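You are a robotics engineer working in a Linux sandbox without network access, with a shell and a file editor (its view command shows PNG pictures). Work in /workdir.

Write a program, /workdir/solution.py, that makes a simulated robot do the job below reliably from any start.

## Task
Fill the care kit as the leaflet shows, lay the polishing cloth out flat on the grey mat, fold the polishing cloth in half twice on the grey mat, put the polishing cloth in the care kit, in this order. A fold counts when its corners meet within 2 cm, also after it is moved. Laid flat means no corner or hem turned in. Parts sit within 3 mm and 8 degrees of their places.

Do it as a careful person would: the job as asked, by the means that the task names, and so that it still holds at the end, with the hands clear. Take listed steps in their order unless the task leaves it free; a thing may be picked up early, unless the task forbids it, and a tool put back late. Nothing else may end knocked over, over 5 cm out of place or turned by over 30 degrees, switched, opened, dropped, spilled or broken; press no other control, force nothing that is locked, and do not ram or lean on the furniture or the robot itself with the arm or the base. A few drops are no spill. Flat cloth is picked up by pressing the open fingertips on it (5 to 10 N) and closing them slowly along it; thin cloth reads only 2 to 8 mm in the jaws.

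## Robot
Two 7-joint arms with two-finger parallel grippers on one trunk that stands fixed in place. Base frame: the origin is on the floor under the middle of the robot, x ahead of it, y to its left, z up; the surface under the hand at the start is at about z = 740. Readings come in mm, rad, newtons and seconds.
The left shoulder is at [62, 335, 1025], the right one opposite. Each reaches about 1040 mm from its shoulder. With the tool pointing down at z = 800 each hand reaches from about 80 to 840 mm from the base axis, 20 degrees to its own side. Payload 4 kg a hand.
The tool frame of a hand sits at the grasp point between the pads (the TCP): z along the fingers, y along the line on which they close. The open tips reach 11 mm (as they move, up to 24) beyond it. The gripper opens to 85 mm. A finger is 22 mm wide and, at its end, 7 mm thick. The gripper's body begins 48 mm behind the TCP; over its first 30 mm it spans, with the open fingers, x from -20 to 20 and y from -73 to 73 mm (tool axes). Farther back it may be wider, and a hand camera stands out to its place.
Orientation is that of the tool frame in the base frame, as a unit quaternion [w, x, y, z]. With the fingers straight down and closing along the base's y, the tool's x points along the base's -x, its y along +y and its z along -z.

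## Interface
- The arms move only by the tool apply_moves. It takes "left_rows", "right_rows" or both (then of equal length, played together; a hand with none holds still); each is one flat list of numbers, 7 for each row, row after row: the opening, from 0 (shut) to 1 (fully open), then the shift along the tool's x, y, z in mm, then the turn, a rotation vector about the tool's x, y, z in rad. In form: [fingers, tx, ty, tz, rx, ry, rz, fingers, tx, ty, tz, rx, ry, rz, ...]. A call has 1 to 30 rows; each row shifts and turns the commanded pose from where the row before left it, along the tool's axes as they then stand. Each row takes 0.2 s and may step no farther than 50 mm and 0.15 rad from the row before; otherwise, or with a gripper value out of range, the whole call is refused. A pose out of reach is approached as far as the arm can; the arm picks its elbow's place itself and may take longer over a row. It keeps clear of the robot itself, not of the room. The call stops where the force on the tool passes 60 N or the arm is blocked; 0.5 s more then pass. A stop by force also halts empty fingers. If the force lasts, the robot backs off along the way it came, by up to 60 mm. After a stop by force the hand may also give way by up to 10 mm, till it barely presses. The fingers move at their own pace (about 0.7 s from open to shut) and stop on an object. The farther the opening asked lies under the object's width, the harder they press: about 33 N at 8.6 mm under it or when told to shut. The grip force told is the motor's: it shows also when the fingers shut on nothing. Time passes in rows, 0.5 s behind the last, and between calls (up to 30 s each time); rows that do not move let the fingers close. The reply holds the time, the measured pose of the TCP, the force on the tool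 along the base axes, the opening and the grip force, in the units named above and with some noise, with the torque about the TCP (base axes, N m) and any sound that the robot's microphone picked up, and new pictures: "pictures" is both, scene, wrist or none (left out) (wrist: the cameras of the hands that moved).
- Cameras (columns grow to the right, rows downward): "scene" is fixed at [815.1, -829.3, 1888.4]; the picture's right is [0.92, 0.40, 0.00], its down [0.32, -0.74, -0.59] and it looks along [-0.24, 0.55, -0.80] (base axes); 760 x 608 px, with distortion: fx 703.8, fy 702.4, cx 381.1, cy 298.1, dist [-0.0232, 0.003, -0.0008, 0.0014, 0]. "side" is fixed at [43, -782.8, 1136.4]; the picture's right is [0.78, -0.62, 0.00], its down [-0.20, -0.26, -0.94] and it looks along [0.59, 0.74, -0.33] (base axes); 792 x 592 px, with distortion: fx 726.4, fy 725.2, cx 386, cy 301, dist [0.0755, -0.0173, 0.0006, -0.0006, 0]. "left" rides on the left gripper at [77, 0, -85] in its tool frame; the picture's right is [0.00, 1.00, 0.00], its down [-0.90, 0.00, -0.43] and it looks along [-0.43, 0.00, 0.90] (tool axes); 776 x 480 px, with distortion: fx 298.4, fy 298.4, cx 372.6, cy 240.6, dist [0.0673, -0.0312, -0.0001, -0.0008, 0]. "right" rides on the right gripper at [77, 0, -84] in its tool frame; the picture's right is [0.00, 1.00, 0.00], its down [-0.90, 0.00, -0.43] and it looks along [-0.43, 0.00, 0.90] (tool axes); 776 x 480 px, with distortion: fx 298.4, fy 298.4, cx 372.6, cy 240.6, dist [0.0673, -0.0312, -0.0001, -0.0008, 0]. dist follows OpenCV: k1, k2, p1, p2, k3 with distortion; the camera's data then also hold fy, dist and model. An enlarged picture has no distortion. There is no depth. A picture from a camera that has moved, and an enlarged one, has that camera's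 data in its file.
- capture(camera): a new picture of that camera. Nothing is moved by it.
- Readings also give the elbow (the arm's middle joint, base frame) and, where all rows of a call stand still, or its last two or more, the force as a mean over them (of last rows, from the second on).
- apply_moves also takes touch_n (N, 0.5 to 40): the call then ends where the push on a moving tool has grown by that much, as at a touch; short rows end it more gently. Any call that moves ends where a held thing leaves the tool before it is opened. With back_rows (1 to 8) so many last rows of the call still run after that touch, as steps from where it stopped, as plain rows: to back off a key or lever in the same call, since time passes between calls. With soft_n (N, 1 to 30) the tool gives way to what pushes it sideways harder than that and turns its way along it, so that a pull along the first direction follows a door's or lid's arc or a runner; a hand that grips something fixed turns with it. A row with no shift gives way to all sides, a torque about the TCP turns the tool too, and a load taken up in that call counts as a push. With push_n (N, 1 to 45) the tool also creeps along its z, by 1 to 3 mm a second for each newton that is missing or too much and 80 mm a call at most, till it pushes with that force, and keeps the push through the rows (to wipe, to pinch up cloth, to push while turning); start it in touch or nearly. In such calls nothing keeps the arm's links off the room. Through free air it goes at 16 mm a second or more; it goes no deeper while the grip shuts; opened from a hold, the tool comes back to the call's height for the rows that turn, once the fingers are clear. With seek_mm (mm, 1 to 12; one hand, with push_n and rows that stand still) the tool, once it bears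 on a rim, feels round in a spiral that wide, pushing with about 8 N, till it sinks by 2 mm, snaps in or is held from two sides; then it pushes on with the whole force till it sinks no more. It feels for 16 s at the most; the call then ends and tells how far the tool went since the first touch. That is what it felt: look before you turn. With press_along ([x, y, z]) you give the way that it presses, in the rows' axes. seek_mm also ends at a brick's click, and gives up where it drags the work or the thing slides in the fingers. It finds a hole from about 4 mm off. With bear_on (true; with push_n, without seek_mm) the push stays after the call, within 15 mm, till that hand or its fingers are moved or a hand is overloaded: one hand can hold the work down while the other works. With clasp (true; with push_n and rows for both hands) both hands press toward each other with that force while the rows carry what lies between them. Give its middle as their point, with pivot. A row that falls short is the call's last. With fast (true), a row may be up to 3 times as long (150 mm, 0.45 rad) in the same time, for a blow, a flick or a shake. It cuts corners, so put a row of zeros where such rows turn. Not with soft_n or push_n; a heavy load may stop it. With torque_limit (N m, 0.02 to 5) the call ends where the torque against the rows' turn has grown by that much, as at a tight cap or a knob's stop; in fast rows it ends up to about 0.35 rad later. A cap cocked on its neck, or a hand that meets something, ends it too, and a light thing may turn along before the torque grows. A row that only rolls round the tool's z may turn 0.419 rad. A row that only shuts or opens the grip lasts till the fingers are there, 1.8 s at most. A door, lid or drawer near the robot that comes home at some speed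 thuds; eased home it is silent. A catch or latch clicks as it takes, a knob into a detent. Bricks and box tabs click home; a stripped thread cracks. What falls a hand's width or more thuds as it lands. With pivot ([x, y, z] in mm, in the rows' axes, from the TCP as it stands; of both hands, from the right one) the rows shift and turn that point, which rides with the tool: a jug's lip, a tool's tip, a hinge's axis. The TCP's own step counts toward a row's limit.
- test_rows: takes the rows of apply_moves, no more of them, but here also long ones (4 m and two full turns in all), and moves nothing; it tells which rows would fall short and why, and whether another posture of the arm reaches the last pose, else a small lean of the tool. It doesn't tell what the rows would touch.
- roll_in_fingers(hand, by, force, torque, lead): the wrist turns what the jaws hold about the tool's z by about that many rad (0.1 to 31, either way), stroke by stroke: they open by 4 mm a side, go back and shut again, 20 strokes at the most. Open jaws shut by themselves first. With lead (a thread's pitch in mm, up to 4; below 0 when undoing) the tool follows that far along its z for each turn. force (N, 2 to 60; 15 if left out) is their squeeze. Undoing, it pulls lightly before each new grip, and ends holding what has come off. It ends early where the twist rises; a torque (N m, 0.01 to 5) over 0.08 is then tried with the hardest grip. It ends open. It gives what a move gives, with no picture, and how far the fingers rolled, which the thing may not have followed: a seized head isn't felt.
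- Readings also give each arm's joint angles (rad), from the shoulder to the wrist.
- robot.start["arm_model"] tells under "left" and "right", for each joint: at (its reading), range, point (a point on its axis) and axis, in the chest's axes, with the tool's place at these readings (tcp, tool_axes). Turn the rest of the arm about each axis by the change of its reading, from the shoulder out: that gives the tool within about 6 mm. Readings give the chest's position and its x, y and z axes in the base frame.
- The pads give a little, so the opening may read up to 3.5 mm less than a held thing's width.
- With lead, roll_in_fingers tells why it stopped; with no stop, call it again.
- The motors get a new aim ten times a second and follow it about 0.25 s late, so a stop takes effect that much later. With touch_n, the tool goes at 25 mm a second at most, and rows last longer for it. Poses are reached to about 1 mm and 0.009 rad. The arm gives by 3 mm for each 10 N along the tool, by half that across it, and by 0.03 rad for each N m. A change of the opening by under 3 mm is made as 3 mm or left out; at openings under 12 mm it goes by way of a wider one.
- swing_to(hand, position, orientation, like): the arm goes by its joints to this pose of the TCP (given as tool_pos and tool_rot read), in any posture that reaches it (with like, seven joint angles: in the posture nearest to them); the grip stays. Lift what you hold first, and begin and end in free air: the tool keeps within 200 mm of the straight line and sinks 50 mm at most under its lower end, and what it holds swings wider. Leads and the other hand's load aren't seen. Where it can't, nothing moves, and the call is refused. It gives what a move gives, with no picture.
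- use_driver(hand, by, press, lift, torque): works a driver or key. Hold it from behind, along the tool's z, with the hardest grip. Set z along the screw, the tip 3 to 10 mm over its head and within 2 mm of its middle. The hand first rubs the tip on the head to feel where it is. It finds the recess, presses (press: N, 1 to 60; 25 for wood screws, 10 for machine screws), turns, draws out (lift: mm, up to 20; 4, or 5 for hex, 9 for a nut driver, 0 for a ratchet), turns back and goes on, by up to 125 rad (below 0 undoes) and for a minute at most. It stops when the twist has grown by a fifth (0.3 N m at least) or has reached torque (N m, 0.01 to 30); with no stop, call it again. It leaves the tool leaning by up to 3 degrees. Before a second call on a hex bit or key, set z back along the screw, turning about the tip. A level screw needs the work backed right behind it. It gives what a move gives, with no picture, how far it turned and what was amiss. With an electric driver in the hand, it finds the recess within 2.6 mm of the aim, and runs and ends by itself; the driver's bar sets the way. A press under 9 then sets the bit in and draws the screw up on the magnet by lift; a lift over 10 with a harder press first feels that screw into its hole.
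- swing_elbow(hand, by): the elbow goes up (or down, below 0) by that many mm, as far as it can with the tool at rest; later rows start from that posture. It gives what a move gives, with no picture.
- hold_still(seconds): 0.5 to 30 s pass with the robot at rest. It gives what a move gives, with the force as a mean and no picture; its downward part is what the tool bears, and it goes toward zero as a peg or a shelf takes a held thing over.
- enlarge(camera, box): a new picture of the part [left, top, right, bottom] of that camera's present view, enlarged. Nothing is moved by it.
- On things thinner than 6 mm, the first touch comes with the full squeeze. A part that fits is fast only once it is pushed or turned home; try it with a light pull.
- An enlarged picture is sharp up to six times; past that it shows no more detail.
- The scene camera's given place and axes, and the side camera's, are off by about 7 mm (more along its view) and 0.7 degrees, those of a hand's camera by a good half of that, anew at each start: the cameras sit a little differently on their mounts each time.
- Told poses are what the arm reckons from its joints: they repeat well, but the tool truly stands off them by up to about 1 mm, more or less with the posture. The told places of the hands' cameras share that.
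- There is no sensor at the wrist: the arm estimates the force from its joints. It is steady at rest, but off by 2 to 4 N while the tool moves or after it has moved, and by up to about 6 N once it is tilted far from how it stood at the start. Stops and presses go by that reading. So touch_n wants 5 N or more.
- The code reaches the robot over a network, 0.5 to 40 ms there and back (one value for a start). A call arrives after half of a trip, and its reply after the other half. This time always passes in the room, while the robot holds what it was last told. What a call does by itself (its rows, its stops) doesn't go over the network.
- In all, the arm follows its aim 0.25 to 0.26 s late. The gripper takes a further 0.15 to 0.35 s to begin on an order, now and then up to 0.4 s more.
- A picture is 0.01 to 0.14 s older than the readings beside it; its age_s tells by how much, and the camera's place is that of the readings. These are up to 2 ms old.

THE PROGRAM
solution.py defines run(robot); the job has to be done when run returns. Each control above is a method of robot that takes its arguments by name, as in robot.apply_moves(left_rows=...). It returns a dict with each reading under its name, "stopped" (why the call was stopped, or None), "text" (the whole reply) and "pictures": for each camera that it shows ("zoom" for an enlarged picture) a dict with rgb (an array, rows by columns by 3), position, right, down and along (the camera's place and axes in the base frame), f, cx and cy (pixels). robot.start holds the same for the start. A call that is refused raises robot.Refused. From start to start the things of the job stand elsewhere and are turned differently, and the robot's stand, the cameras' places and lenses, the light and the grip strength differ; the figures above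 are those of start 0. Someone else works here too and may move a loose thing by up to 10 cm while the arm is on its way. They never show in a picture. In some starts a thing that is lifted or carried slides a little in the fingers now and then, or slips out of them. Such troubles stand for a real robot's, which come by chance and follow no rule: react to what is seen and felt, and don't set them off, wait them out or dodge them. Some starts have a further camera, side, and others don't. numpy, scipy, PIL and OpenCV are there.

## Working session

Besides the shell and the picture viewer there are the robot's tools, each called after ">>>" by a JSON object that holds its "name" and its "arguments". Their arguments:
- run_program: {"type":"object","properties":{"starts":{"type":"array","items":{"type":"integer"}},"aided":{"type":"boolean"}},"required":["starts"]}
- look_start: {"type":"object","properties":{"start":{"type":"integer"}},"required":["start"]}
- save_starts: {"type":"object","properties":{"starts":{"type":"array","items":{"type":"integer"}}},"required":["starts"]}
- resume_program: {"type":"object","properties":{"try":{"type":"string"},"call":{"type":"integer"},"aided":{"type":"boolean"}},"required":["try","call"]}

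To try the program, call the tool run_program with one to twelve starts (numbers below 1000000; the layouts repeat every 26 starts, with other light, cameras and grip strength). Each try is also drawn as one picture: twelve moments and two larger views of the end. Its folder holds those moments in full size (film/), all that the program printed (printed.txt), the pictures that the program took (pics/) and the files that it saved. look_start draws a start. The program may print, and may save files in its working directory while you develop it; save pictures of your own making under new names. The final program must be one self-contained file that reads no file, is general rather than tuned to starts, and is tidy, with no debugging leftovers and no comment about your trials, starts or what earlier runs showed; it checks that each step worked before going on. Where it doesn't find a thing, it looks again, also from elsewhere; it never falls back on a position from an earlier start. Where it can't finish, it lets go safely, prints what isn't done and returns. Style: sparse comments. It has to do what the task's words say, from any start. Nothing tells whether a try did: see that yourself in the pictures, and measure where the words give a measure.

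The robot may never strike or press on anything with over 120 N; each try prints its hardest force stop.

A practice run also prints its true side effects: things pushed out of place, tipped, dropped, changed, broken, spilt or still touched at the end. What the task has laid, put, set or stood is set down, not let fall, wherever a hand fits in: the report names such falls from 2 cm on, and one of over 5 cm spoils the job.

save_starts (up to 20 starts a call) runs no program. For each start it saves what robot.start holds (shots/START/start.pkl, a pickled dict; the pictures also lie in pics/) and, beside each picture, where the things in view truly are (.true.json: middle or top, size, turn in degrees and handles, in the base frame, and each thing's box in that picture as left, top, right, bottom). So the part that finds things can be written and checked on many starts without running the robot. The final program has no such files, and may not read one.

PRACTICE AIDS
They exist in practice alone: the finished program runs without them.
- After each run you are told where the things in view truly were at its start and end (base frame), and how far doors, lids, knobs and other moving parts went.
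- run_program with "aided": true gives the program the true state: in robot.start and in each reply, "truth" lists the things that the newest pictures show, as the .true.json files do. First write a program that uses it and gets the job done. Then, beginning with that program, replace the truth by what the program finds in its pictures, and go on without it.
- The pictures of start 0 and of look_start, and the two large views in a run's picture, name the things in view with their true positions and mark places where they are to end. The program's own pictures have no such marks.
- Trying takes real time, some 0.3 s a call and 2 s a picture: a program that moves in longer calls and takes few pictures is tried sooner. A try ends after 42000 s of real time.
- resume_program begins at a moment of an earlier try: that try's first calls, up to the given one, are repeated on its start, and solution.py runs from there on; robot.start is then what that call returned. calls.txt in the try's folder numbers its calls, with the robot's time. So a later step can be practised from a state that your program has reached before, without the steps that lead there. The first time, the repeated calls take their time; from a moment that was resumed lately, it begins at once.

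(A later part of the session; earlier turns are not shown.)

```bash
cd /workdir; cat src/f_arms.py src/i_run.py; cat dev/final.sh dev/mk.sh dev/mkr.sh dev/lr.sh
```

```text
# ---------------------------------------------------------------- motion

SHOULDER = {"left": vec(62, 335, 1025), "right": vec(62, -335, 1025)}
WRIST, WRIST_RANGE = 309.5, (285, 706)
EASY_JOINTS = [-0.3, 0.5, -0.8, 1.8, 0.6, 0.9, -0.9]
PATIENCE = 1300.0

Pose = namedtuple("Pose", "place axes width", defaults=(None, None, None))


class Blocked(Trouble):
    """A move was stopped by force or fell short."""


class Slipped(Trouble):
    """What was held is no longer in the fingers."""


def touching(point, axes, width=0.0):
    """The pose that puts the lowest edge of the fingertips at the point."""
    rise = 11 * abs(axes[2, 0]) + (width / 2 + 5) * abs(axes[2, 1])
    shift = level(axes[:, 0]) * 6 * np.clip(axes[2, 0] * 4, -1, 1)
    return Pose(point - axes[:, 2] * tip_length(width) + UP * rise + shift, axes, width)


def stretch(hand, pose):
    return norm(pose.place - WRIST * pose.axes[:, 2] - SHOULDER[hand])


def in_reach(hand, pose):
    return WRIST_RANGE[0] < stretch(hand, pose) < WRIST_RANGE[1]


def least_lean(hand, point, azimuth, least):
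    return next((lean for lean in range(least, 60, 2) if stretch(hand, touching(point, aim(azimuth, lean))) < WRIST_RANGE[1]), 60)


class Arms:
    """Moves the hands through legs: dicts of hand -> Pose, with optional "step" (mm a row) and "rows"."""

    def __init__(self, robot):
        self.robot, self.reply, self.attempts = robot, robot.start, 0
        self.mounts = {hand: np.zeros(6) for hand in HANDS}
        self.goal = {hand: self.pose(hand) for hand in HANDS}

    def read(self, hand, name):
        return self.reply[f"{hand}_{name}"]

    def pose(self, hand):
        w, x, y, z = self.read(hand, "tool_rot")
        return Pose(vec(*self.read(hand, "tool_pos")), Rotation.from_quat([x, y, z, w]).as_matrix(),
                    min(self.read(hand, "grip_width"), 85.0))

    def moved(self, hand, shift, width=None):
        return Pose(self.goal[hand].place + shift, None, width)

    def split(self, legs, step):
        now = {hand: self.goal[hand] for hand in HANDS if any(hand in leg for leg in legs)}
        path = []
        for leg in legs:
            end = {hand: Pose(*(a if b is None else b for a, b in zip(now[hand], leg.get(hand, Pose())))) for hand in now}
            spin = {hand: Rotation.from_matrix(now[hand].axes.T @ end[hand].axes).as_rotvec() for hand in now}
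            count = math.ceil(max([leg.get("rows", 1)] + [norm(v) / 0.14 for v in spin.values()]
                                  + [norm(end[hand].place - now[hand].place) / leg.get("step", step) for hand in now]))
            for s in np.arange(1, count + 1) / count:
                path.append({hand: Pose(a.place + (end[hand].place - a.place) * s,
                                        a.axes @ Rotation.from_rotvec(spin[hand] * s).as_matrix(),
                                        a.width + (end[hand].width - a.width) * s) for hand, a in now.items()})
            now = end
        return path

    def rows(self, path):
        rows = {}
        for hand in path[0]:
            last, flat = self.goal[hand], []
            for pose in (entry[hand] for entry in path):
                flat += [np.clip(pose.width / 85, 0, 1), *(last.axes.T @ (pose.place - last.place)),
                         *Rotation.from_matrix(last.axes.T @ pose.axes).as_rotvec()]
                last = pose
            rows[hand + "_rows"] = [float(v) for v in flat]
        return rows

    def resync(self, hands, exact):
        """Takes the measured pose for the commanded one; unless exact, only where they clearly differ."""
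        for hand in hands:
            goal, now = self.goal[hand], self.pose(hand)
            turned = Rotation.from_matrix(goal.axes.T @ now.axes).magnitude() > 0.015
            self.goal[hand] = Pose(now.place, now.axes if exact or turned else goal.axes, goal.width)

    def go(self, *legs, step=45.0, holding=(), **options):
        """Plays the legs; True if they ran to the end, False if a touch ended them."""
        path, setbacks = self.split(legs, step), 0
        while path:
            batch = path[:30]
            self.reply = self.robot.apply_moves(**self.rows(batch), **options)
            self.goal.update(batch[-1])
            stopped = self.reply["stopped"] or ""
            short = re.search(r"out of reach.*?row (\d+)", self.reply["text"])
            if stopped or short or "push_n" in options:
                self.resync(batch[0], "now the measured" in self.reply["text"])
            row = re.search(r"row (\d+)", stopped) or short
            if stopped and row:
                for hand, pose in batch[min(int(row[1]), len(batch)) - 1].items():
                    self.goal[hand] = self.goal[hand]._replace(width=pose.width)
            for hand in holding:
                if not self.holds(hand):
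                    raise Slipped(f"the {hand} hand lost its hold")
            if stopped and "left the tool" not in stopped:
                if "touch_n" in options or "push_n" in options:
                    return False
                raise Blocked(stopped)
            if not row:
                path = path[30:]
                continue
            setbacks += 1
            if setbacks > 6:
                raise Blocked("a pose is out of reach")
            path = path[int(row[1]) - bool(stopped):]
            if path:
                path = self.split([path[0]], step) + path[1:]
        return True

    def holds(self, hand):
        """Shut fingers hold cloth if they stand apart at all; fingers round a part, if they press."""
        return 0.8 < self.read(hand, "grip_width") < 16 if self.goal[hand].width < 1 else self.read(hand, "finger_force") > 4

    def release(self):
        """Lowers what is still held until it bears on something, opens the hands and lifts them."""
        for hand in HANDS:
            if self.holds(hand):
                self.go({hand: Pose(level(self.goal[hand].place, TABLE + 25)), "step": 6}, touch_n=6)
            if self.goal[hand].width < 85:
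                self.go({hand: Pose(width=min(85, self.pose(hand).width + 14)), "rows": 4}, *self.risen(hand))

    def risen(self, *hands, height=125):
        """The leg, if one is needed, that lifts the hands clear of the things on the table."""
        places = {hand: self.goal[hand].place for hand in hands}
        leg = {hand: Pose(level(place, TABLE + height)) for hand, place in places.items() if place[2] < TABLE + height - 5}
        return [{**leg, "step": 25}] if leg else []

    def check_time(self):
        """Ends a loop of attempts that leads nowhere."""
        self.attempts += 1
        if self.attempts > 150 or self.reply["t"] > PATIENCE:
            raise Trouble("too many attempts have failed")

    def tension(self):
        return (self.read("right", "contact_force")[1] - self.read("left", "contact_force")[1]) / 2

    def look(self, *legs, free=True, **options):
        """Moves, lets the arms settle and gives the views of the hands that moved."""
        hands = [hand for hand in HANDS if any(hand in leg for leg in legs)]
        path = self.split(legs + ({hands[0]: Pose()},), options.pop("step", 45.0))
        if len(path) > 30:
            self.go(*path[:-1], **options)
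            path = path[-1:]
        self.go(*path, pictures="wrist", **options)
        self.resync([hand for hand in hands if free and norm(self.pose(hand).place - self.goal[hand].place) > 2], False)
        pictures = self.reply["pictures"]
        return {hand: View(pictures.get(hand) or self.robot.capture(camera=hand)["pictures"][hand],
                           self.mounts[hand], self.pose(hand)) for hand in hands}

    def at_ease(self, hand):
        """The elbow is up or a little out, and neither shoulder nor wrist is bent backward."""
        now, joints = self.pose(hand), self.read(hand, "joint angles")
        line = unit(now.place - WRIST * now.axes[:, 2] - SHOULDER[hand])
        out, elbow = unit(np.cross(UP, line)), self.read(hand, "elbow") - SHOULDER[hand]
        swivel = math.degrees(math.atan2(SIDE[hand] * elbow @ out, elbow @ np.cross(line, out)))
        return -15 < swivel < 45 and joints[1] > 0 and joints[5] > 0 and abs(joints[6] - EASY_JOINTS[6]) < 2

    def swing(self, hand, pose):
        """Takes the arm to the pose in its easy posture; False where it can't get there that way."""
        x, y, z, w = Rotation.from_matrix(pose.axes).as_quat().tolist()
        try:
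            self.reply = self.robot.swing_to(hand=hand, position=pose.place.tolist(), orientation=[w, x, y, z], like=EASY_JOINTS)
        except self.robot.Refused:
            return False
        self.goal[hand] = self.goal[hand]._replace(place=pose.place, axes=pose.axes)
        if self.reply["stopped"]:
            self.resync([hand], True)
        return not self.reply["stopped"]

    def ease(self):
        for hand in HANDS:
            if not self.at_ease(hand) and not self.swing(hand, self.goal[hand]):
                with contextlib.suppress(self.robot.Refused):
                    self.reply = self.robot.swing_elbow(hand=hand, by=400)

    def facing(self, hand, azimuth):
        """Legs that roll the upright hand to the azimuth by the way that unwinds the wrist."""
        now = bearing(self.goal[hand].axes[:, 0])
        wound = -SIDE[hand] * math.degrees(self.read(hand, "joint angles")[6])
        change = min((wrap(azimuth - now) + k for k in (0, 360, -360)), key=lambda c: abs(wound + c))
        return [{hand: Pose(None, aim(now + change * s))} for s in (0.5, 1)]


# ---------------------------------------------------------------- the job

def survey(arms):
    """Finds the mat and the kit and calibrates the hand cameras on them; gives both and the views taken."""
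    for x, y, z in ((520, 230, 330), (580, 150, 380), (480, 320, 300), (600, 280, 400)):
        high = {hand: Pose(vec(x, SIDE[hand] * y, TABLE + z), aim(0, 28), 85) for hand in HANDS}
        for hand in HANDS:
            if not arms.swing(hand, high[hand]):
                arms.go({hand: Pose(level(arms.goal[hand].place, TABLE + 320))}, *arms.facing(hand, 0))
        views = arms.look(high)
        mat, kit = find_mat(list(views.values())), find_kit(views["right"], vec(700, -300, 0), (250, 250))
        if mat is None or kit is None:
            continue
        views = list(views.items())
        for azimuth, y, z in ((-60, 40, 230), (60, -20, 150)):
            views += arms.look({"right": Pose(kit.at(-110, y, TABLE + 150), aim(azimuth, 25)),
                                "left": Pose(mat.at(-110, 200 + azimuth, TABLE + z), aim(-azimuth, 25))}).items()
        mat, kit, error = calibrate(views, arms.mounts, mat, kit)
        if error < 0.8:
            return mat, kit, [view for _, view in views]
    raise Trouble("the mat and the kit are not to be seen")


def run(robot):
    arms, packer, folder = Arms(robot), None, None
    try:
        mat, kit, views = survey(arms)
        packer = Packer(arms, mat, kit, views)
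        packer.fill()
        folder = Folder(arms, mat, packer.kit)
        folder.put_away()
        packer.kit = folder.kit
        packer.check_sockets(PARTS)
        packer.fill()
    except (Trouble, robot.Refused) as trouble:
        print("Stopped:", trouble)
        with contextlib.suppress(Trouble, robot.Refused):
            arms.release()
    with contextlib.suppress(Trouble, robot.Refused):
        arms.go(*arms.risen(*HANDS, height=200))
    missing = [f"seat the {part.name}" for part in PARTS if not packer or part not in packer.seated]
    missing += ("lay the cloth flat", "fold it once", "fold it again", "put it in the kit")[folder.stage if folder else 0:]
    print("Not done: " + "; ".join(missing) if missing else "The kit is filled, and the cloth lies folded in it.")
#!/bin/bash
cd /workdir; cat src/[a-i]_*.py | python -c "
import sys,re
s = sys.stdin.read()
s = re.sub(r'\n\n    def note\(self, tag\):\n        pass', '', s)
s = re.sub(r'\n *(self\.note\(|is_seated\.last).*', '', s)
print(s.rstrip())" > solution.py; python dev/undef.py solution.py x | grep -v "CELL\|HALF\|CORNER_"; grep -n "note(" solution.py; wc -l solution.py
#!/bin/bash
cd /workdir; cat src/[a-i]_*.py dev/spy.py dev/wc.py dev/w0.py "$@" > solution.py; python dev/undef.py solution.py
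#!/bin/bash
# dev/mkr.sh source_run experiment.py : builds a resume experiment
cd /workdir; n=$(ls runs | tail -1 | cut -c1-3); cat src/[a-i]_*.py dev/spy.py dev/wc.py dev/w0.py dev/v0.py "$2" > solution.py
echo "FIRST = $((10#$n + 1))" >> solution.py; echo "CAL = \"$(grep -h '^cal' runs/$1/log.txt | head -1)\"" >> solution.py; python dev/undef.py solution.py
#!/bin/bash
cd /workdir; d=${1:-$(ls runs | tail -1)}; tail -n +2 runs/$d/log.txt | cut -c1-300; python dev/mont.py view/a.png ${2:-4} ${3:-0.55} $(ls runs/$d/pics/*zoom*.png)
```

```bash
cd /workdir; cat dev/e9.py; echo ------; cat dev/e10.py; echo ------; cat dev/v0.py dev/w0.py dev/wc.py dev/spy.py
```

```text
SIDEWAYS_JOINTS = [0.15, 0.9, 0.0, 2.0, 1.9, -0.9, 1.1]
def sideways(point, yaw, lean, roll, width=0.0):
    axes = aim(yaw + 90, lean) @ turn(UP, roll)
    lower = axes[:, 1] * np.sign(axes[2, 1]) * width / 2
    return {"right": Pose(point + lower - axes[:, 2] * tip_length(width), axes, width)}
def swing_like(arms, hand, pose, like):
    x, y, z, w = Rotation.from_matrix(pose.axes).as_quat().tolist()
    arms.reply = arms.robot.swing_to(hand=hand, position=pose.place.tolist(), orientation=[w, x, y, z], like=like)
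    arms.goal[hand] = arms.goal[hand]._replace(place=pose.place, axes=pose.axes)
def run(robot):
    arms, f = resumed(robot, CAL); V = {**BASE, **VARIANTS[variant() % len(VARIANTS)]}; log(os.getcwd(), V); mat = f.mat
    strip = f.look(azimuth=20)
    point, along = strip.line(2); frame = Frame(*point[:2], bearing(along)); x, y = frame.local(strip.points).T
    close = y[x < x.min() + 40]; breadth = np.ptp(close)
    frame = Frame(*frame.at(x[y < close.min() + 60].min(), close.min())[:2], frame.yaw); x, y = frame.local(strip.points).T
    def tell(tag, centre=None, half=70):
        C = tc()[0]; p = arms.pose('right')
        if centre is not None: snap(arms, centre, half)
        log(f'[{arms.robot.n}]', tag, widths(arms), [arms.read(h, 'contact_force') for h in HANDS], 'frame', ints(np.c_[frame.local(C), C[:, 2] - TABLE]), 'tool', ints((C[:2] - p.place) @ p.axes), arms.read('right', 'joint angles'))
    tell('start')
    pin = frame.at(V['deep'], V['lane'])
    def arch(z, w):
        return abreast({"left": pin - heading(frame.yaw) * w / 2 + UP * z}, frame.yaw, math.degrees(math.asin(2.4 / (w + 6))), w, UPRIGHT)
    def under(y, z, w): return sideways(frame.at(V['crest'], y, TABLE + z), frame.yaw, 45, -90, w)
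    arms.go(arch(110, 85))
    swing_like(arms, 'right', under(-50, 130, 38)['right'], SIDEWAYS_JOINTS)
    arms.go({**arch(45, 85), **under(-40, 60, 38)}, {**arch(14, 85), **under(-30, 25, 38)}, {**arch(5, 85), **under(-25, 12, 38)}, {**arch(0, 85), **under(-22, 7.5, 38)}, arch(-3, 85), arch(-3, 85),
            *(arch(-3, w) for w in np.linspace(85, V['span'], 8)[1:]), arch(-3, V['span']), pictures='wrist')
    C = frame.at(45, 10, TABLE + 15); tell('arch', C)
    arms.go({**under(V['in'], 7.5, 38), 'step': 8}, pictures='wrist'); tell('under', C)
    arms.go(arch(-1, V['span'] + 12), arch(-1, 85), arch(0, 85), {**arch(40, 85), 'step': 14}, {'right': Pose()}, pictures='wrist'); tell('released', C)
    arms.go(*(under(V['in'], 9, w) | {'right': under(V['in'], 9, min(38, w + 6))['right']._replace(width=w)} for w in (32, 26, 20, 14)), under(V['in'], 9, 12)| {'right': under(V['in'], 9, 12)['right']._replace(width=0)}, under(V['in'], 10, 0), under(V['in'], 10, 0), pictures='wrist'); tell('shut', C)
    lane = breadth - 17
    arms.go({'left': arms.moved('left', UP * 40)})
    f.plough({'left': frame.at(x[abs(y - lane) < 8].min() + 34, lane)}, frame.yaw, {'left': 46}, 2.4, UPRIGHT, 4, 4); tell('ploughed', frame.at(40, 70), 120)
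    arms.go({hand: arms.moved(hand, UP * 50 + along * 15) for hand in HANDS}, step=15, holding=HANDS); tell('lifted', frame.at(40, 70, TABLE + 30), 120)
    end = Frame(min(675, mat.x + 60), mat.y - 75, 0)
    def at(x, z, share, roll, lean, width=0):
        return {**abreast({'left': end.at(x - 52 * share, lane, CLOTH + z)}, end.yaw, 0, 0, UPRIGHT),
                **sideways(end.at(x - V['tail'] * share, V['in'], CLOTH + z + 6), end.yaw, lean, roll, width)}
    views = arms.look(at(-255, 75, -0.4, -45, 62), at(-205, 100, -0.2, -20, 74), at(-150, 112, 0, 0, 78), step=20, holding=HANDS, free=False); tell('top', end.at(-100, 70, TABLE + 50), 150)
    chart = Chart(end.at(0, 75, CLOTH + 1), (110, 150), 1.0)
    points = chart.points[cloth_mask(views.values(), chart) > 0]
    tips = [points[np.argmax(points @ heading(SIDE[hand] * 45))] for hand in HANDS]
    end = Frame(*tips[1][:2], bearing(tips[0] - tips[1]) - 90); x, y = end.local(points).T
    end = Frame(*end.at(x[y < 30].max() - 2, y[x > -30].min() + 4.5)[:2], end.yaw); frame = end; log(end)
    arms.go(at(-68, 60, 0.6, 50, 62), at(-15, 20, 1, 85, 47), {**at(0, 7, 1, 90, 45), 'step': 8}, step=20, holding=HANDS, pictures='wrist'); tell('down', end.at(-40, 40, TABLE + 15), 100)
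    def opened(x, z, width): return abreast({'left': end.at(x + width / 2 - 31, lane, CLOTH + z)}, end.yaw, 0, width, UPRIGHT)
    arms.go(*(opened(-21 - w / 8, 7, w) for w in (0, 14, 28, 42, 56, 56, 56, 56)), {**opened(-28, 62, 56), "step": 20}, opened(-28, 62, 56))
    arms.go({**opened(-43, 62, 0), "rows": 3}, {**opened(-43, 62, 0), "rows": 3}, opened(-43, 20, 0), {**opened(-43, -0.5, 0), "step": 8})
    arms.go(*(opened(-43, -0.5, w) for w in (*range(0, 86, 5), 85, 85)), {**opened(-43, 25, 85), "step": 10}, opened(-43, 90, 85)); tell('ironed', end.at(-60, 70), 120)
    def out(y, z, w): return sideways(end.at(-V['tail'], y, CLOTH + z), end.yaw, 45, 90, w)
    arms.go(*({'right': out(V['in'], 13, max(0, w - 8))['right']._replace(width=w)} for w in (8, 16, 24, 24)), out(V['in'], 13, 24), {**out(-25, 13, 24), 'step': 7}, out(-40, 60, 24), pictures='wrist'); tell('out', end.at(-60, 70), 120)
    arms.go(out(-40, 130, 85)); f.look()
BASE = dict(deep=76, lane=13, span=48, crest=51, tail=35, **{'in': 16})
VARIANTS = [{}]
------
def scooping(point, yaw, tilt, roll, width=0.0, ahead=0.0):
    """The right hand tilted forward, the tip of its lower pad at the point."""
    axes = turn(heading(yaw - 90), tilt) @ aim(yaw + 90, 0) @ turn(UP, roll)
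    return {"right": Pose(point + axes[:, 1] * (width + ahead) / 2 - axes[:, 2] * tip_length(width + ahead), axes, width)}
def run(robot):
    arms, f = resumed(robot, CAL); V = {**BASE, **VARIANTS[variant() % len(VARIANTS)]}; log(os.getcwd(), V); mat = f.mat
    strip = f.look(azimuth=20)
    point, along = strip.line(2); frame = Frame(*point[:2], bearing(along)); x, y = frame.local(strip.points).T
    close = y[x < x.min() + 40]; breadth = np.ptp(close)
    frame = Frame(*frame.at(x[y < close.min() + 60].min(), close.min())[:2], frame.yaw); x, y = frame.local(strip.points).T
    def tell(tag, centre=None, half=70):
        C = tc()[0]; p = arms.pose('right')
        if centre is not None: snap(arms, centre, half)
        log(f'[{arms.robot.n}]', tag, widths(arms), [arms.read(h, 'contact_force') for h in HANDS], 'frame', ints(np.c_[frame.local(C), C[:, 2] - TABLE]), 'tool', ints((C[:2] - p.place) @ p.axes), arms.read('right', 'joint angles'))
    lane = breadth - 17
    def under(x, z, w, ahead=0): return scooping(frame.at(x, V['lane'], TABLE + z), frame.yaw, 45, V['roll'], w, ahead)
    arms.go({'right': under(-30, 130, V['w'])['right']._replace(place=under(-30, 130, V['w'])['right'].place - heading(frame.yaw + 90) * 80)})
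    f.plough({'left': frame.at(x[abs(y - lane) < 8].min() + 34, lane)}, frame.yaw, {'left': 46}, 2.4, UPRIGHT, 4, 4)
    arms.go({'left': arms.moved('left', UP * V['lift'] + along * V['fore']), 'right': under(-30, 60, V['w'])['right']._replace(place=under(-30, 60, V['w'])['right'].place - heading(frame.yaw + 90) * 30)}, under(-20, V['z'], V['w']), step=20, holding=['left'], pictures='wrist')
    C = frame.at(20, 60, TABLE + 30); tell('tent', C, 85)
    arms.go({**under(V['in'], V['z'], V['w']), 'step': 12}, pictures='wrist'); tell('under', C, 85)
    arms.go(*(under(V['in'], V['z'] + 2, w, 6) for w in np.linspace(V['w'] - 8, 6, 6)), under(V['in'], V['z'] + 3, 0, 6), under(V['in'], V['z'] + 3, 0), under(V['in'], V['z'] + 3, 0), pictures='wrist'); tell('shut', C, 85)
    end = Frame(min(675, mat.x + 60), np.clip(-10, mat.y - 105, mat.y + 105) - 75, 0); own = V['own']
    def at(x, z, share, tilt, width=0):
        return {**abreast({'left': end.at(x - 52 * share, lane, CLOTH + z)}, end.yaw, 0, 0, UPRIGHT),
                **abreast({'right': end.at(x - V['tail'] * share + width / 2, own, CLOTH + z)}, end.yaw, tilt, width, UPRIGHT)}
    views = arms.look(at(-255, 75, -0.4, 35), at(-205, 100, -0.2, 15), at(-150, 112, 0, 0), step=20, holding=HANDS, free=False); tell('top', end.at(-100, 70, TABLE + 50), 150)
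    chart = Chart(end.at(0, 75, CLOTH + 1), (110, 150), 1.0)
    points = chart.points[cloth_mask(views.values(), chart) > 0]
    tips = [points[np.argmax(points @ heading(SIDE[hand] * 45))] for hand in HANDS]
    end = Frame(*tips[1][:2], bearing(tips[0] - tips[1]) - 90); x, y = end.local(points).T
    end = Frame(*end.at(x[y < 30].max() - 2, y[x > -30].min() + 4.5)[:2], end.yaw); frame = end; log(end)
    arms.go(at(-68, 60, 0.6, 0), at(-15, 20, 1, 0), {**at(0, 8, 1, 0), 'step': 8}, step=20, holding=HANDS, pictures='wrist'); tell('down', end.at(-40, 40, TABLE + 15), 100)
    def opened(x, z, width): return abreast({'left': end.at(x + width / 2 - 31, lane, CLOTH + z)}, end.yaw, 0, width, UPRIGHT)
    arms.go(*({**opened(-21 - w / 8, 7, w), 'right': at(0, 8, 1, 0, w)['right']} for w in (0, 14, 28, 42, 56, 56, 56, 56))); tell('open', end.at(-40, 40, TABLE + 15), 100)
    arms.go({**opened(-28, 62, 56), 'right': at(0, 62, 1, 0, 56)['right'], "step": 20}, opened(-28, 62, 56)); tell('up', end.at(-40, 40, TABLE + 15), 100)
    arms.go({**opened(-43, 62, 0), "rows": 3}, {**opened(-43, 62, 0), "rows": 3}, opened(-43, 20, 0), {**opened(-43, -0.5, 0), "step": 8})
    arms.go(*(opened(-43, -0.5, w) for w in (*range(0, 86, 5), 85, 85)), {**opened(-43, 25, 85), "step": 10}, opened(-43, 90, 85)); tell('ironed', end.at(-60, 70), 120)
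BASE = dict(lift=80, fore=6, lane=62, roll=25, z=9, w=55, own=38, tail=24, **{'in': 31})
VARIANTS = [{}]
------
def resumed(robot, text):
    robot = Spy(robot); arms = Arms(robot)
    m = eval(re.search(r"cal (\[.*?\]) (\[.*?\])", text)[2]); M = eval(re.search(r"(\{'left.*?\})", text)[1], {'array': np.array})
    for h in HANDS: arms.mounts[h][:] = M[h]; arms.goal[h] = arms.goal[h]._replace(width=85 if arms.goal[h].width > 84 else arms.goal[h].width)
    log(text); mat = Frame(m[0] + 0.5, m[1], 0); return arms, Folder(arms, mat, Frame(mat.x + 92, mat.y - 322, 0))
def snap(arms, centre, half=170, cam='side'):
    if cam not in CAMS:
        try: CAMS[cam] = arms.robot.capture(camera=cam)['pictures'][cam]
        except Exception: CAMS[cam] = None
    c = CAMS[cam]
    if c is None: return
    d = centre - c["position"]; z = d @ c["along"]; u, v = c["cx"] + c["f"] * d @ c["right"] / z, c["cy"] + c["f"] * d @ c["down"] / z
    k = half * c["f"] / z; H, W = c["rgb"].shape[:2]
    arms.robot.enlarge(camera=cam, box=[int(max(0, u - k)), int(max(0, v - k * .78)), int(min(W, u + k)), int(min(H, v + k * .78))])
CAMS = {}
def variant():
    """Counts the runs of this solution, so that several resumes in a row try several variants."""
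    mine = int(os.path.basename(os.getcwd())[:3]) if os.path.basename(os.getcwd())[:3].isdigit() else 0
    return mine - FIRST
_survey = survey
def survey(arms):
    mat, kit, views = _survey(arms); log('cal', ints(mat), TRUTH['grey mat_top']['top'], arms.mounts); return mat, kit, views
def note(self, tag):
    log('   ', tag, widths(self.arms), ints(tc()[0]))
Folder.note = note
Packer.note = lambda self, tag: log('   ', tag)
def part_truth(part):
    t = TRUTH.get(part.name)
    return t and (vec(*t['centre']), t['tilt'])
def seen_line(part, s):
    t = part_truth(part)
    if s is None or t is None: return f"{part.colour} seen={s is not None} true={t}"
    return f"{part.colour} at {ints(s.foot)} err={s.foot + s.axis * part.height / 2 - t[0]} tilt={math.degrees(math.acos(np.clip(s.axis[2], -1, 1))):.0f}/{t[1]} s={s.score:.2f}"
def ptrace(name, after=None):
    old = getattr(Packer, name)
    def new(self, *a, **k):
        if after is None: log(f"[{self.arms.robot.n}] t={self.arms.reply['t']} {name}", *[x.colour if isinstance(x, Part) else f"{x.hand[0]} az={x.azimuth:.0f} lean={x.lean} room={x.room:.0f}" for x in a if isinstance(x, (Part, Grip))])
        r = old(self, *a, **k)
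        if after: after(self, r, *a, **k)
        return r
    setattr(Packer, name, new)
for name in ('search', 'shift', 'insert'): ptrace(name)
ptrace('__init__', lambda self, r, *a: [log('  survey', seen_line(p, s)) for p, s in self.seen.items()])
for name in ('inspect', 'search'): ptrace(name, lambda self, r, part, *a: log(f'  [{self.arms.robot.n}] saw', seen_line(part, self.seen[part])))
ptrace('take', lambda self, r, part, grip: log('   took', widths(self.arms), part_truth(part)))
_is_seated = is_seated
def is_seated(part, views, foot):
    r = _is_seated(part, views, foot); t = part_truth(part); log('   seated', part.colour, r, *is_seated.last, 'true', t[0] - foot - UP * part.height / 2, t[1]); return r
def ints(a): return np.round(a).astype(int).tolist()
def tc():
    c = TRUTH['polishing cloth']; return np.array(c['own_corners'], float), c
def cloth_truth():
    if 'polishing cloth' not in TRUTH: return ''
    C, c = tc(); P = C[:, :2]
    return f"T {ints(P)} open={c['lies_open']} top={c['top_z']:.0f} max={max(norm(a - b) for a in P for b in P):.0f}"
def traced(cls, name, after=None):
    old = getattr(cls, name, None)
    if old is None: return
    def new(self, *a, **k):
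        if after is None: log(f"[{self.arms.robot.n}] t={self.arms.reply['t']} {name}")
        r = old(self, *a, **k)
        if after: after(self, r, *a, **k)
        return r
    setattr(cls, name, new)
def widths(arms): return ' '.join(f"{h[0]}={arms.read(h, 'grip_width')}/{arms.read(h, 'finger_force'):.0f}" for h in HANDS)
def seen(self, o, *a, **k): log(f"  [{self.arms.robot.n}] see A={o.area:.3f} L={ints(o.lengths)} tips={[int(t.angle) for t in o.tips()]}", cloth_truth())
for name in ('spread', 'tug', 'shake_out', 'put_down', 'fold_once', 'fold_twice', 'stow', 'flatten', 'untuck'): traced(Folder, name)
traced(Folder, 'look', seen); traced(Folder, 'stow', seen)
traced(Folder, 'pinch', lambda self, r, grip, width, *a, **k: log('   pinch', width, widths(self.arms)))
# ---- development only
import os, pickle, time
TRUTH = {}
np.set_printoptions(precision=1, suppress=True, linewidth=200)
def log(*a):
    with open("log.txt", "a") as f: print(*a, file=f)
def startno(): return int(re.search(r"start(\d+)", os.getcwd())[1])
def say(arms, tag, *hands):
    r = arms.reply
    log(f"[{arms.robot.n}] t={r['t']} {tag}", *[f"| {h[0]} p={r[h+'_tool_pos']} F={r[h+'_contact_force']} w={r[h+'_grip_width']} gf={r[h+'_finger_force']}" for h in hands])
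def snap(arms, centre, half=170):
    c = arms.robot.start['pictures'].get('side')
    if c is None: return
    d = centre - c["position"]; z = d @ c["along"]; u, v = c["cx"] + c["f"] * d @ c["right"] / z, c["cy"] + c["f"] * d @ c["down"] / z
    k = half * c["f"] / z; H, W = c["rgb"].shape[:2]
    try: arms.robot.enlarge(camera='side', box=[int(max(0, u - k)), int(max(0, v - k * .78)), int(min(W, u + k)), int(min(H, v + k * .78))])
    except Exception as e: log('snap', e)
class Spy:
    def __init__(self, robot): self.robot, self.start, self.n, self.Refused = robot, robot.start, 0, robot.Refused; self.note(robot.start, 'start')
    def note(self, r, name):
        for t in r.get("truth") or []: TRUTH[t["name"] + ("_top" if "top" in t else "")] = t
        extra = [l[:260] for l in r["text"].split("\n") if not l.startswith(("left_", "right_", "chest", "t:")) and "joints allow" not in l and l.strip() and name not in ('start', 'enlarge', 'capture')]
        if extra: log(f"    <{self.n}>", *extra)
        if r.get("pictures") and name != 'enlarge':
            slim = {k: v for k, v in r.items() if k != 'pictures'}
            slim['pictures'] = {c: {k: v for k, v in p.items() if k != 'rgb'} for c, p in r['pictures'].items()}
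            pickle.dump((slim, dict(TRUTH)), open(f"r{self.n:03d}.pkl", "wb"))
    def __getattr__(self, name):
        def call(**kw):
            r = getattr(self.robot, name)(**kw); self.n += 1; self.note(r, name); return r
        return call
```

```bash
cd /workdir; cat src/a_base.py src/b_view.py src/e_cloth_sight.py; cat dev/w1.py dev/w3.py
```

```text
"""Fill the care kit, spread the polishing cloth, fold it twice and lay it in the kit."""
import contextlib
import math
import re
from collections import namedtuple

import cv2
import numpy as np
from scipy import ndimage
from scipy.optimize import least_squares, minimize
from scipy.spatial.transform import Rotation

HANDS = ("left", "right")
SIDE = {"left": 1, "right": -1}
TABLE = 740.0
UP = np.array([0.0, 0.0, 1.0])


class Trouble(Exception):
    """A step that could not be done."""


def vec(*values):
    return np.array(values, float)


def norm(v):
    return float(np.linalg.norm(v))


def unit(v):
    return v / max(norm(v), 1e-9)


def level(p, z=0.0):
    return vec(p[0], p[1], z)


def heading(degrees):
    return vec(math.cos(math.radians(degrees)), math.sin(math.radians(degrees)), 0)


def bearing(v):
    return math.degrees(math.atan2(v[1], v[0]))


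def wrap(angle, period=360):
    return (angle + period / 2) % period - period / 2


def turn(axis, degrees):
    return Rotation.from_rotvec(unit(axis) * math.radians(degrees)).as_matrix()


def aim(azimuth=0.0, lean=0.0):
    """Tool axes with the camera on the azimuth side and the fingers leaning that way."""
    return Rotation.from_euler("ZY", [azimuth, -lean], degrees=True).as_matrix() @ np.diag([1.0, -1.0, -1.0])


def tip_length(width):
    return math.sqrt(57.15 ** 2 - (width / 2 - 6) ** 2) - 32.83


def circle(count):
    angles = np.arange(count) * 2 * math.pi / count
    return np.stack([np.cos(angles), np.sin(angles), np.zeros(count)], 1)


# ---------------------------------------------------------------- pictures

class View:
    """A picture with its camera; `mount` is the camera's (shared, refined) mounting error."""

    def __init__(self, picture, mount, tool=None):
        self.rgb = np.asarray(picture["rgb"], np.float32)
        self.focal = vec(picture["f"], picture.get("fy", picture["f"]))
        self.centre = vec(picture["cx"], picture["cy"])
        self.dist = vec(*picture.get("dist", [0] * 5))
        self.told_place = vec(*picture["position"])
        self.told_axes = np.array([picture[k] for k in ("right", "down", "along")], float).T
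        self.mount = mount
        self.clear = np.ones(self.rgb.shape[:2], np.float32)
        if tool is not None:
            self.hide_hand(*tool)

    def pose(self, mount=None):
        mount = self.mount if mount is None else mount
        return (self.told_place + self.told_axes @ mount[:3],
                self.told_axes @ Rotation.from_rotvec(mount[3:] / 300).as_matrix())

    def distort(self, x, y):
        k1, k2, p1, p2, k3 = self.dist
        r2 = np.minimum(x * x + y * y, 2.6)
        gain = 1 + r2 * (k1 + r2 * (k2 + r2 * k3))
        return (x * gain + 2 * p1 * x * y + p2 * (r2 + 2 * x * x),
                y * gain + p1 * (r2 + 2 * y * y) + 2 * p2 * x * y)

    def project(self, points):
        place, axes = self.pose()
        q = (points - place) @ axes
        depth = np.maximum(q[..., 2], 1.0)
        x, y = np.clip(q[..., 0] / depth, -20, 20), np.clip(q[..., 1] / depth, -20, 20)
        return np.stack(self.distort(x, y), -1) * self.focal + self.centre

    def rays(self, pixels):
        seen = (pixels - self.centre) / self.focal
        ideal = seen.copy()
        for _ in range(12):
            ideal += seen - np.stack(self.distort(ideal[..., 0], ideal[..., 1]), -1)
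        return np.concatenate([ideal, np.ones_like(ideal[..., :1])], -1)

    def hit(self, rays, z, mount=None):
        place, axes = self.pose(mount)
        way = rays @ axes.T
        return place + way * ((z - place[2]) / np.minimum(way[..., 2], -1e-3))[..., None]

    def pixel_size(self, points):
        place, axes = self.pose()
        return (points - place) @ axes[:, 2] / self.focal[0]

    def sample(self, image, points):
        """Values of an image of this view at a 2-D array of points in the room."""
        uv = self.project(points).astype(np.float32)
        return cv2.remap(image, uv[..., 0], uv[..., 1], cv2.INTER_LINEAR, borderValue=0)

    def hide(self, corners):
        outline = cv2.convexHull(np.clip(self.project(corners), -3000, 3000).astype(np.int32))
        cv2.fillConvexPoly(self.clear, outline, 0.0)

    def hide_hand(self, place, axes, width):
        tip, half = tip_length(width), width / 2
        boxes = [(22, -45, 45, -75, -50)]
        for s in (1, -1):
            boxes += [(13, s * (half - 1.5), s * (half + 10), tip - 42, tip + 1.5),
                      (16, s * (half - 1.5), s * (half + 20), tip - 62, tip - 36),
                      (18, s * max(half - 18, 0), s * (half + 30), -75, tip - 54)]
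        for x, y0, y1, z0, z1 in boxes:
            self.hide(place + np.array([[a, b, c] for a in (-x, x) for b in (y0, y1) for c in (z0, z1)]) @ axes.T)


class Chart:
    """A level grid of points; rows run along `yaw`, columns to the left of it."""

    def __init__(self, centre, half, cell, yaw=0.0):
        self.cell, self.ahead, self.left = cell, heading(yaw), heading(yaw + 90)
        self.origin = centre - self.ahead * half[0] - self.left * half[1]
        self.points = self.place(*np.mgrid[:int(2 * half[0] / cell) + 1, :int(2 * half[1] / cell) + 1])

    def place(self, row, col):
        return self.origin + self.cell * (np.multiply.outer(row, self.ahead) + np.multiply.outer(col, self.left))


def peak(image):
    return np.unravel_index(np.argmax(image), image.shape)


# ---------------------------------------------------------------- seeing the cloth

CLOTH, CLOTH_SIZE = TABLE + 1, 300.0

Tip = namedtuple("Tip", "place index angle inward")


def yellowness(rgb):
    return (rgb[..., :2].min(2) - rgb[..., 2]) / (rgb.max(2) + 10)


def cloth_mask(views, chart):
    """Where every view that has a clear look shows yellow."""
    least = np.full(chart.points.shape[:2], np.inf)
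    for view in views:
        tone = view.sample(yellowness(cv2.GaussianBlur(view.rgb, (0, 0), 0.7)), chart.points)
        least = np.minimum(least, np.where(view.sample(view.clear, chart.points) > 0.99, tone, np.inf))
    least[np.isinf(least)] = 0
    disc = cv2.getStructuringElement(cv2.MORPH_ELLIPSE, (11, 11))
    core = cv2.dilate(cv2.erode(np.uint8(least > 0.36), np.ones((3, 3))), disc, iterations=2)
    return cv2.morphologyEx(core & (least > 0.2), cv2.MORPH_CLOSE, disc)


class Outline:
    """The cloth's rim as seen from above: a point every millimetre, counter-clockwise."""

    def __init__(self, views, centre, azimuth=0.0):
        chart = Chart(centre, (340, 460), 1.0)
        mask = cloth_mask(views, chart)
        self.inside = chart.points[cv2.distanceTransform(mask, cv2.DIST_L2, 3) > 22] - UP
        rims = cv2.findContours(mask, cv2.RETR_EXTERNAL, cv2.CHAIN_APPROX_NONE)[0]
        rim = max(rims, key=cv2.contourArea, default=None)
        self.area = 0.0 if rim is None else cv2.contourArea(rim) / CLOTH_SIZE ** 2
        if self.area < 0.04:
            raise Trouble("the cloth is not to be seen")
        rim = ndimage.gaussian_filter1d(rim[:, 0].astype(float), 1.2, axis=0, mode="wrap")
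        points = chart.place(rim[:, 1], rim[:, 0]) - UP
        if np.cross(points, np.roll(points, -1, 0))[:, 2].sum() < 0:
            points = points[::-1]
        run = np.cumsum(np.linalg.norm(points - np.roll(points, 1, 0), axis=1))
        self.points = np.stack([np.interp(np.arange(int(run[-1])), run, p, period=run[-1]) for p in points.T], 1)
        self.centre = self.points.mean(0)

        # Sides and corners of the box-like shape, from the far left corner round by the left side.
        self.azimuth = azimuth + wrap(cv2.minAreaRect(self.points[:, :2].astype(np.float32))[2] - azimuth, 90)
        ends = [self.extreme(self.azimuth + 45 + 90 * k) for k in range(4)]
        self.corners = self.points[ends]
        self.sides = [self.between(a, b) for a, b in zip(ends, np.roll(ends, -1))]
        self.lengths = np.linalg.norm(self.corners - np.roll(self.corners, -1, 0), axis=1)

    def extreme(self, azimuth):
        return int(np.argmax(self.points @ heading(azimuth)))

    def along(self, index, steps):
        return unit(self.points[(index + steps) % len(self.points)] - self.points[index])

    def between(self, first, last):
        return np.roll(self.points, -first, 0)[:(last - first) % len(self.points) + 1]

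    def middle(self, side):
        points = self.sides[side]
        return points[len(points) // 2]

    def tips(self, scale=18):
        ahead, behind = (np.roll(self.points, s, 0) - self.points for s in (-scale, scale))
        angle = np.degrees(np.arctan2(np.cross(ahead, behind)[:, 2], (ahead * behind).sum(1))) % 360
        sharpest = ndimage.minimum_filter1d(angle, 2 * scale, mode="wrap")
        return [Tip(self.points[i], i, angle[i], unit(unit(ahead[i]) + unit(behind[i])))
                for i in np.flatnonzero((angle == sharpest) & (angle < 128))]

    def breadth(self, tip):
        """The angle that the rim makes well behind a tip; a corner that lies doubled is narrow."""
        ways = [self.points[(tip.index + 90 * s) % len(self.points)] - self.points[(tip.index + 15 * s) % len(self.points)] for s in (-1, 1)]
        return (bearing(ways[0]) - bearing(ways[1])) % 360

    def ends(self, ahead):
        """Left and right end of the far (1) or near (-1) edge; a ripple's tip stands out ahead, not aside."""
        return [self.points[self.extreme(self.azimuth + SIDE[hand] * (90 - 28 * ahead))] for hand in HANDS]

    def line(self, side):
        """A point on the side's middle part and the unit vector along it."""
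        points = self.sides[side]
        points = points[len(points) // 5:len(points) - len(points) // 5]
        return points.mean(0), unit(np.arange(len(points)) @ (points - points.mean(0)))

    def is_open(self):
        """All four corners are out; ripples may remain."""
        return self.area > 0.83 and self.lengths.min() > 225

    def is_sharp(self, corner):
        return any(tip.angle < 112 and norm(tip.place - self.corners[corner]) < 5 for tip in self.tips())

    def is_flat(self):
        return self.area > 0.92 and self.lengths.min() > 277 and all(map(self.is_sharp, range(4)))

    def is_strip(self):
        """Halves that miss each other make the shape longer or wider."""
        return self.area > 0.44 and 280 < self.lengths[::2].min() and (self.lengths < (313, 158, 313, 158)).all()

    def is_square(self):
        return 0.21 < self.area < 0.266 and 122 < self.lengths.min() and self.lengths.max() < 161


class Enough(Exception): pass
PLAN = {394: dict(drop='right'), 405: dict(drop='left'), 417: dict(drop='right'), 395: dict(drop='both'), 423: dict(drop='both')}
_reached = Folder.reached
def reached(self, stage, cloth):
    r = _reached(self, stage, cloth)
    if stage: log('   reached', stage, bool(r))
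    if not r and (stage > 1 and stage > self.stage or self.arms.reply['t'] > LIMIT) or stage and self.arms.reply['t'] > LIMIT + 30: raise Enough()
    return r
Folder.reached = reached
_put_down = Folder.put_down
def put_down(self):
    import sys; log('   MISHAP', repr(sys.exc_info()[1])[:150]); _put_down(self)
Folder.put_down = put_down
_note = Folder.note
def note(self, tag):
    _note(self, tag)
    if tag == 'hung' and V.get('drop') in ('left', 'right', 'both'):
        if V['drop'] == 'both':
            self.arms.go({h: self.arms.moved(h, vec(190, 0, -60)) for h in HANDS})
        self.arms.go({h: Pose(width=20) for h in (HANDS if V['drop'] == 'both' else [V['drop']])}, {'right': Pose(), 'rows': 3}); V['drop'] = 'done'
        raise Slipped('forced')
Folder.note = note
for name in ('brush', 'trail', 'stroke'): traced(Folder, name)
LIMIT = 230
def run(robot):
    V.update(PLAN.get(startno(), {})); robot = Spy(robot); arms = Arms(robot); mat, kit, views = survey(arms); f = Folder(arms, mat, kit); log(V)
    try:
        f.put_away(); log('DONE', arms.reply['t'], tc()[0].tolist())
    except (Trouble, Enough) as e:
        log('TROUBLE', repr(e)); say(arms, 'trouble', *HANDS)
PATIENCE = 750
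_reached = Folder.reached
def reached(self, stage, cloth):
    r = _reached(self, stage, cloth)
    if stage: log('   reached', stage, bool(r))
    return r
Folder.reached = reached
_go = Arms.go
def go(self, *a, **k):
    try: return _go(self, *a, **k)
    except Trouble as e: log('   MISHAP', repr(e)[:170]); raise
Arms.go = go
for name in ('brush', 'trail', 'stroke', 'put_away'): traced(Folder, name)
_run = run
def run(robot):
    robot = Spy(robot); _run(robot); log('END', robot.n, cloth_truth())

_note = Folder.note
def note(self, tag):
    if tag == 'shut': self.arms.robot.capture(camera='right')
    _note(self, tag)
    if tag == 'shut': log('      F', [self.arms.read(h, 'contact_force') for h in HANDS])
Folder.note = note
```

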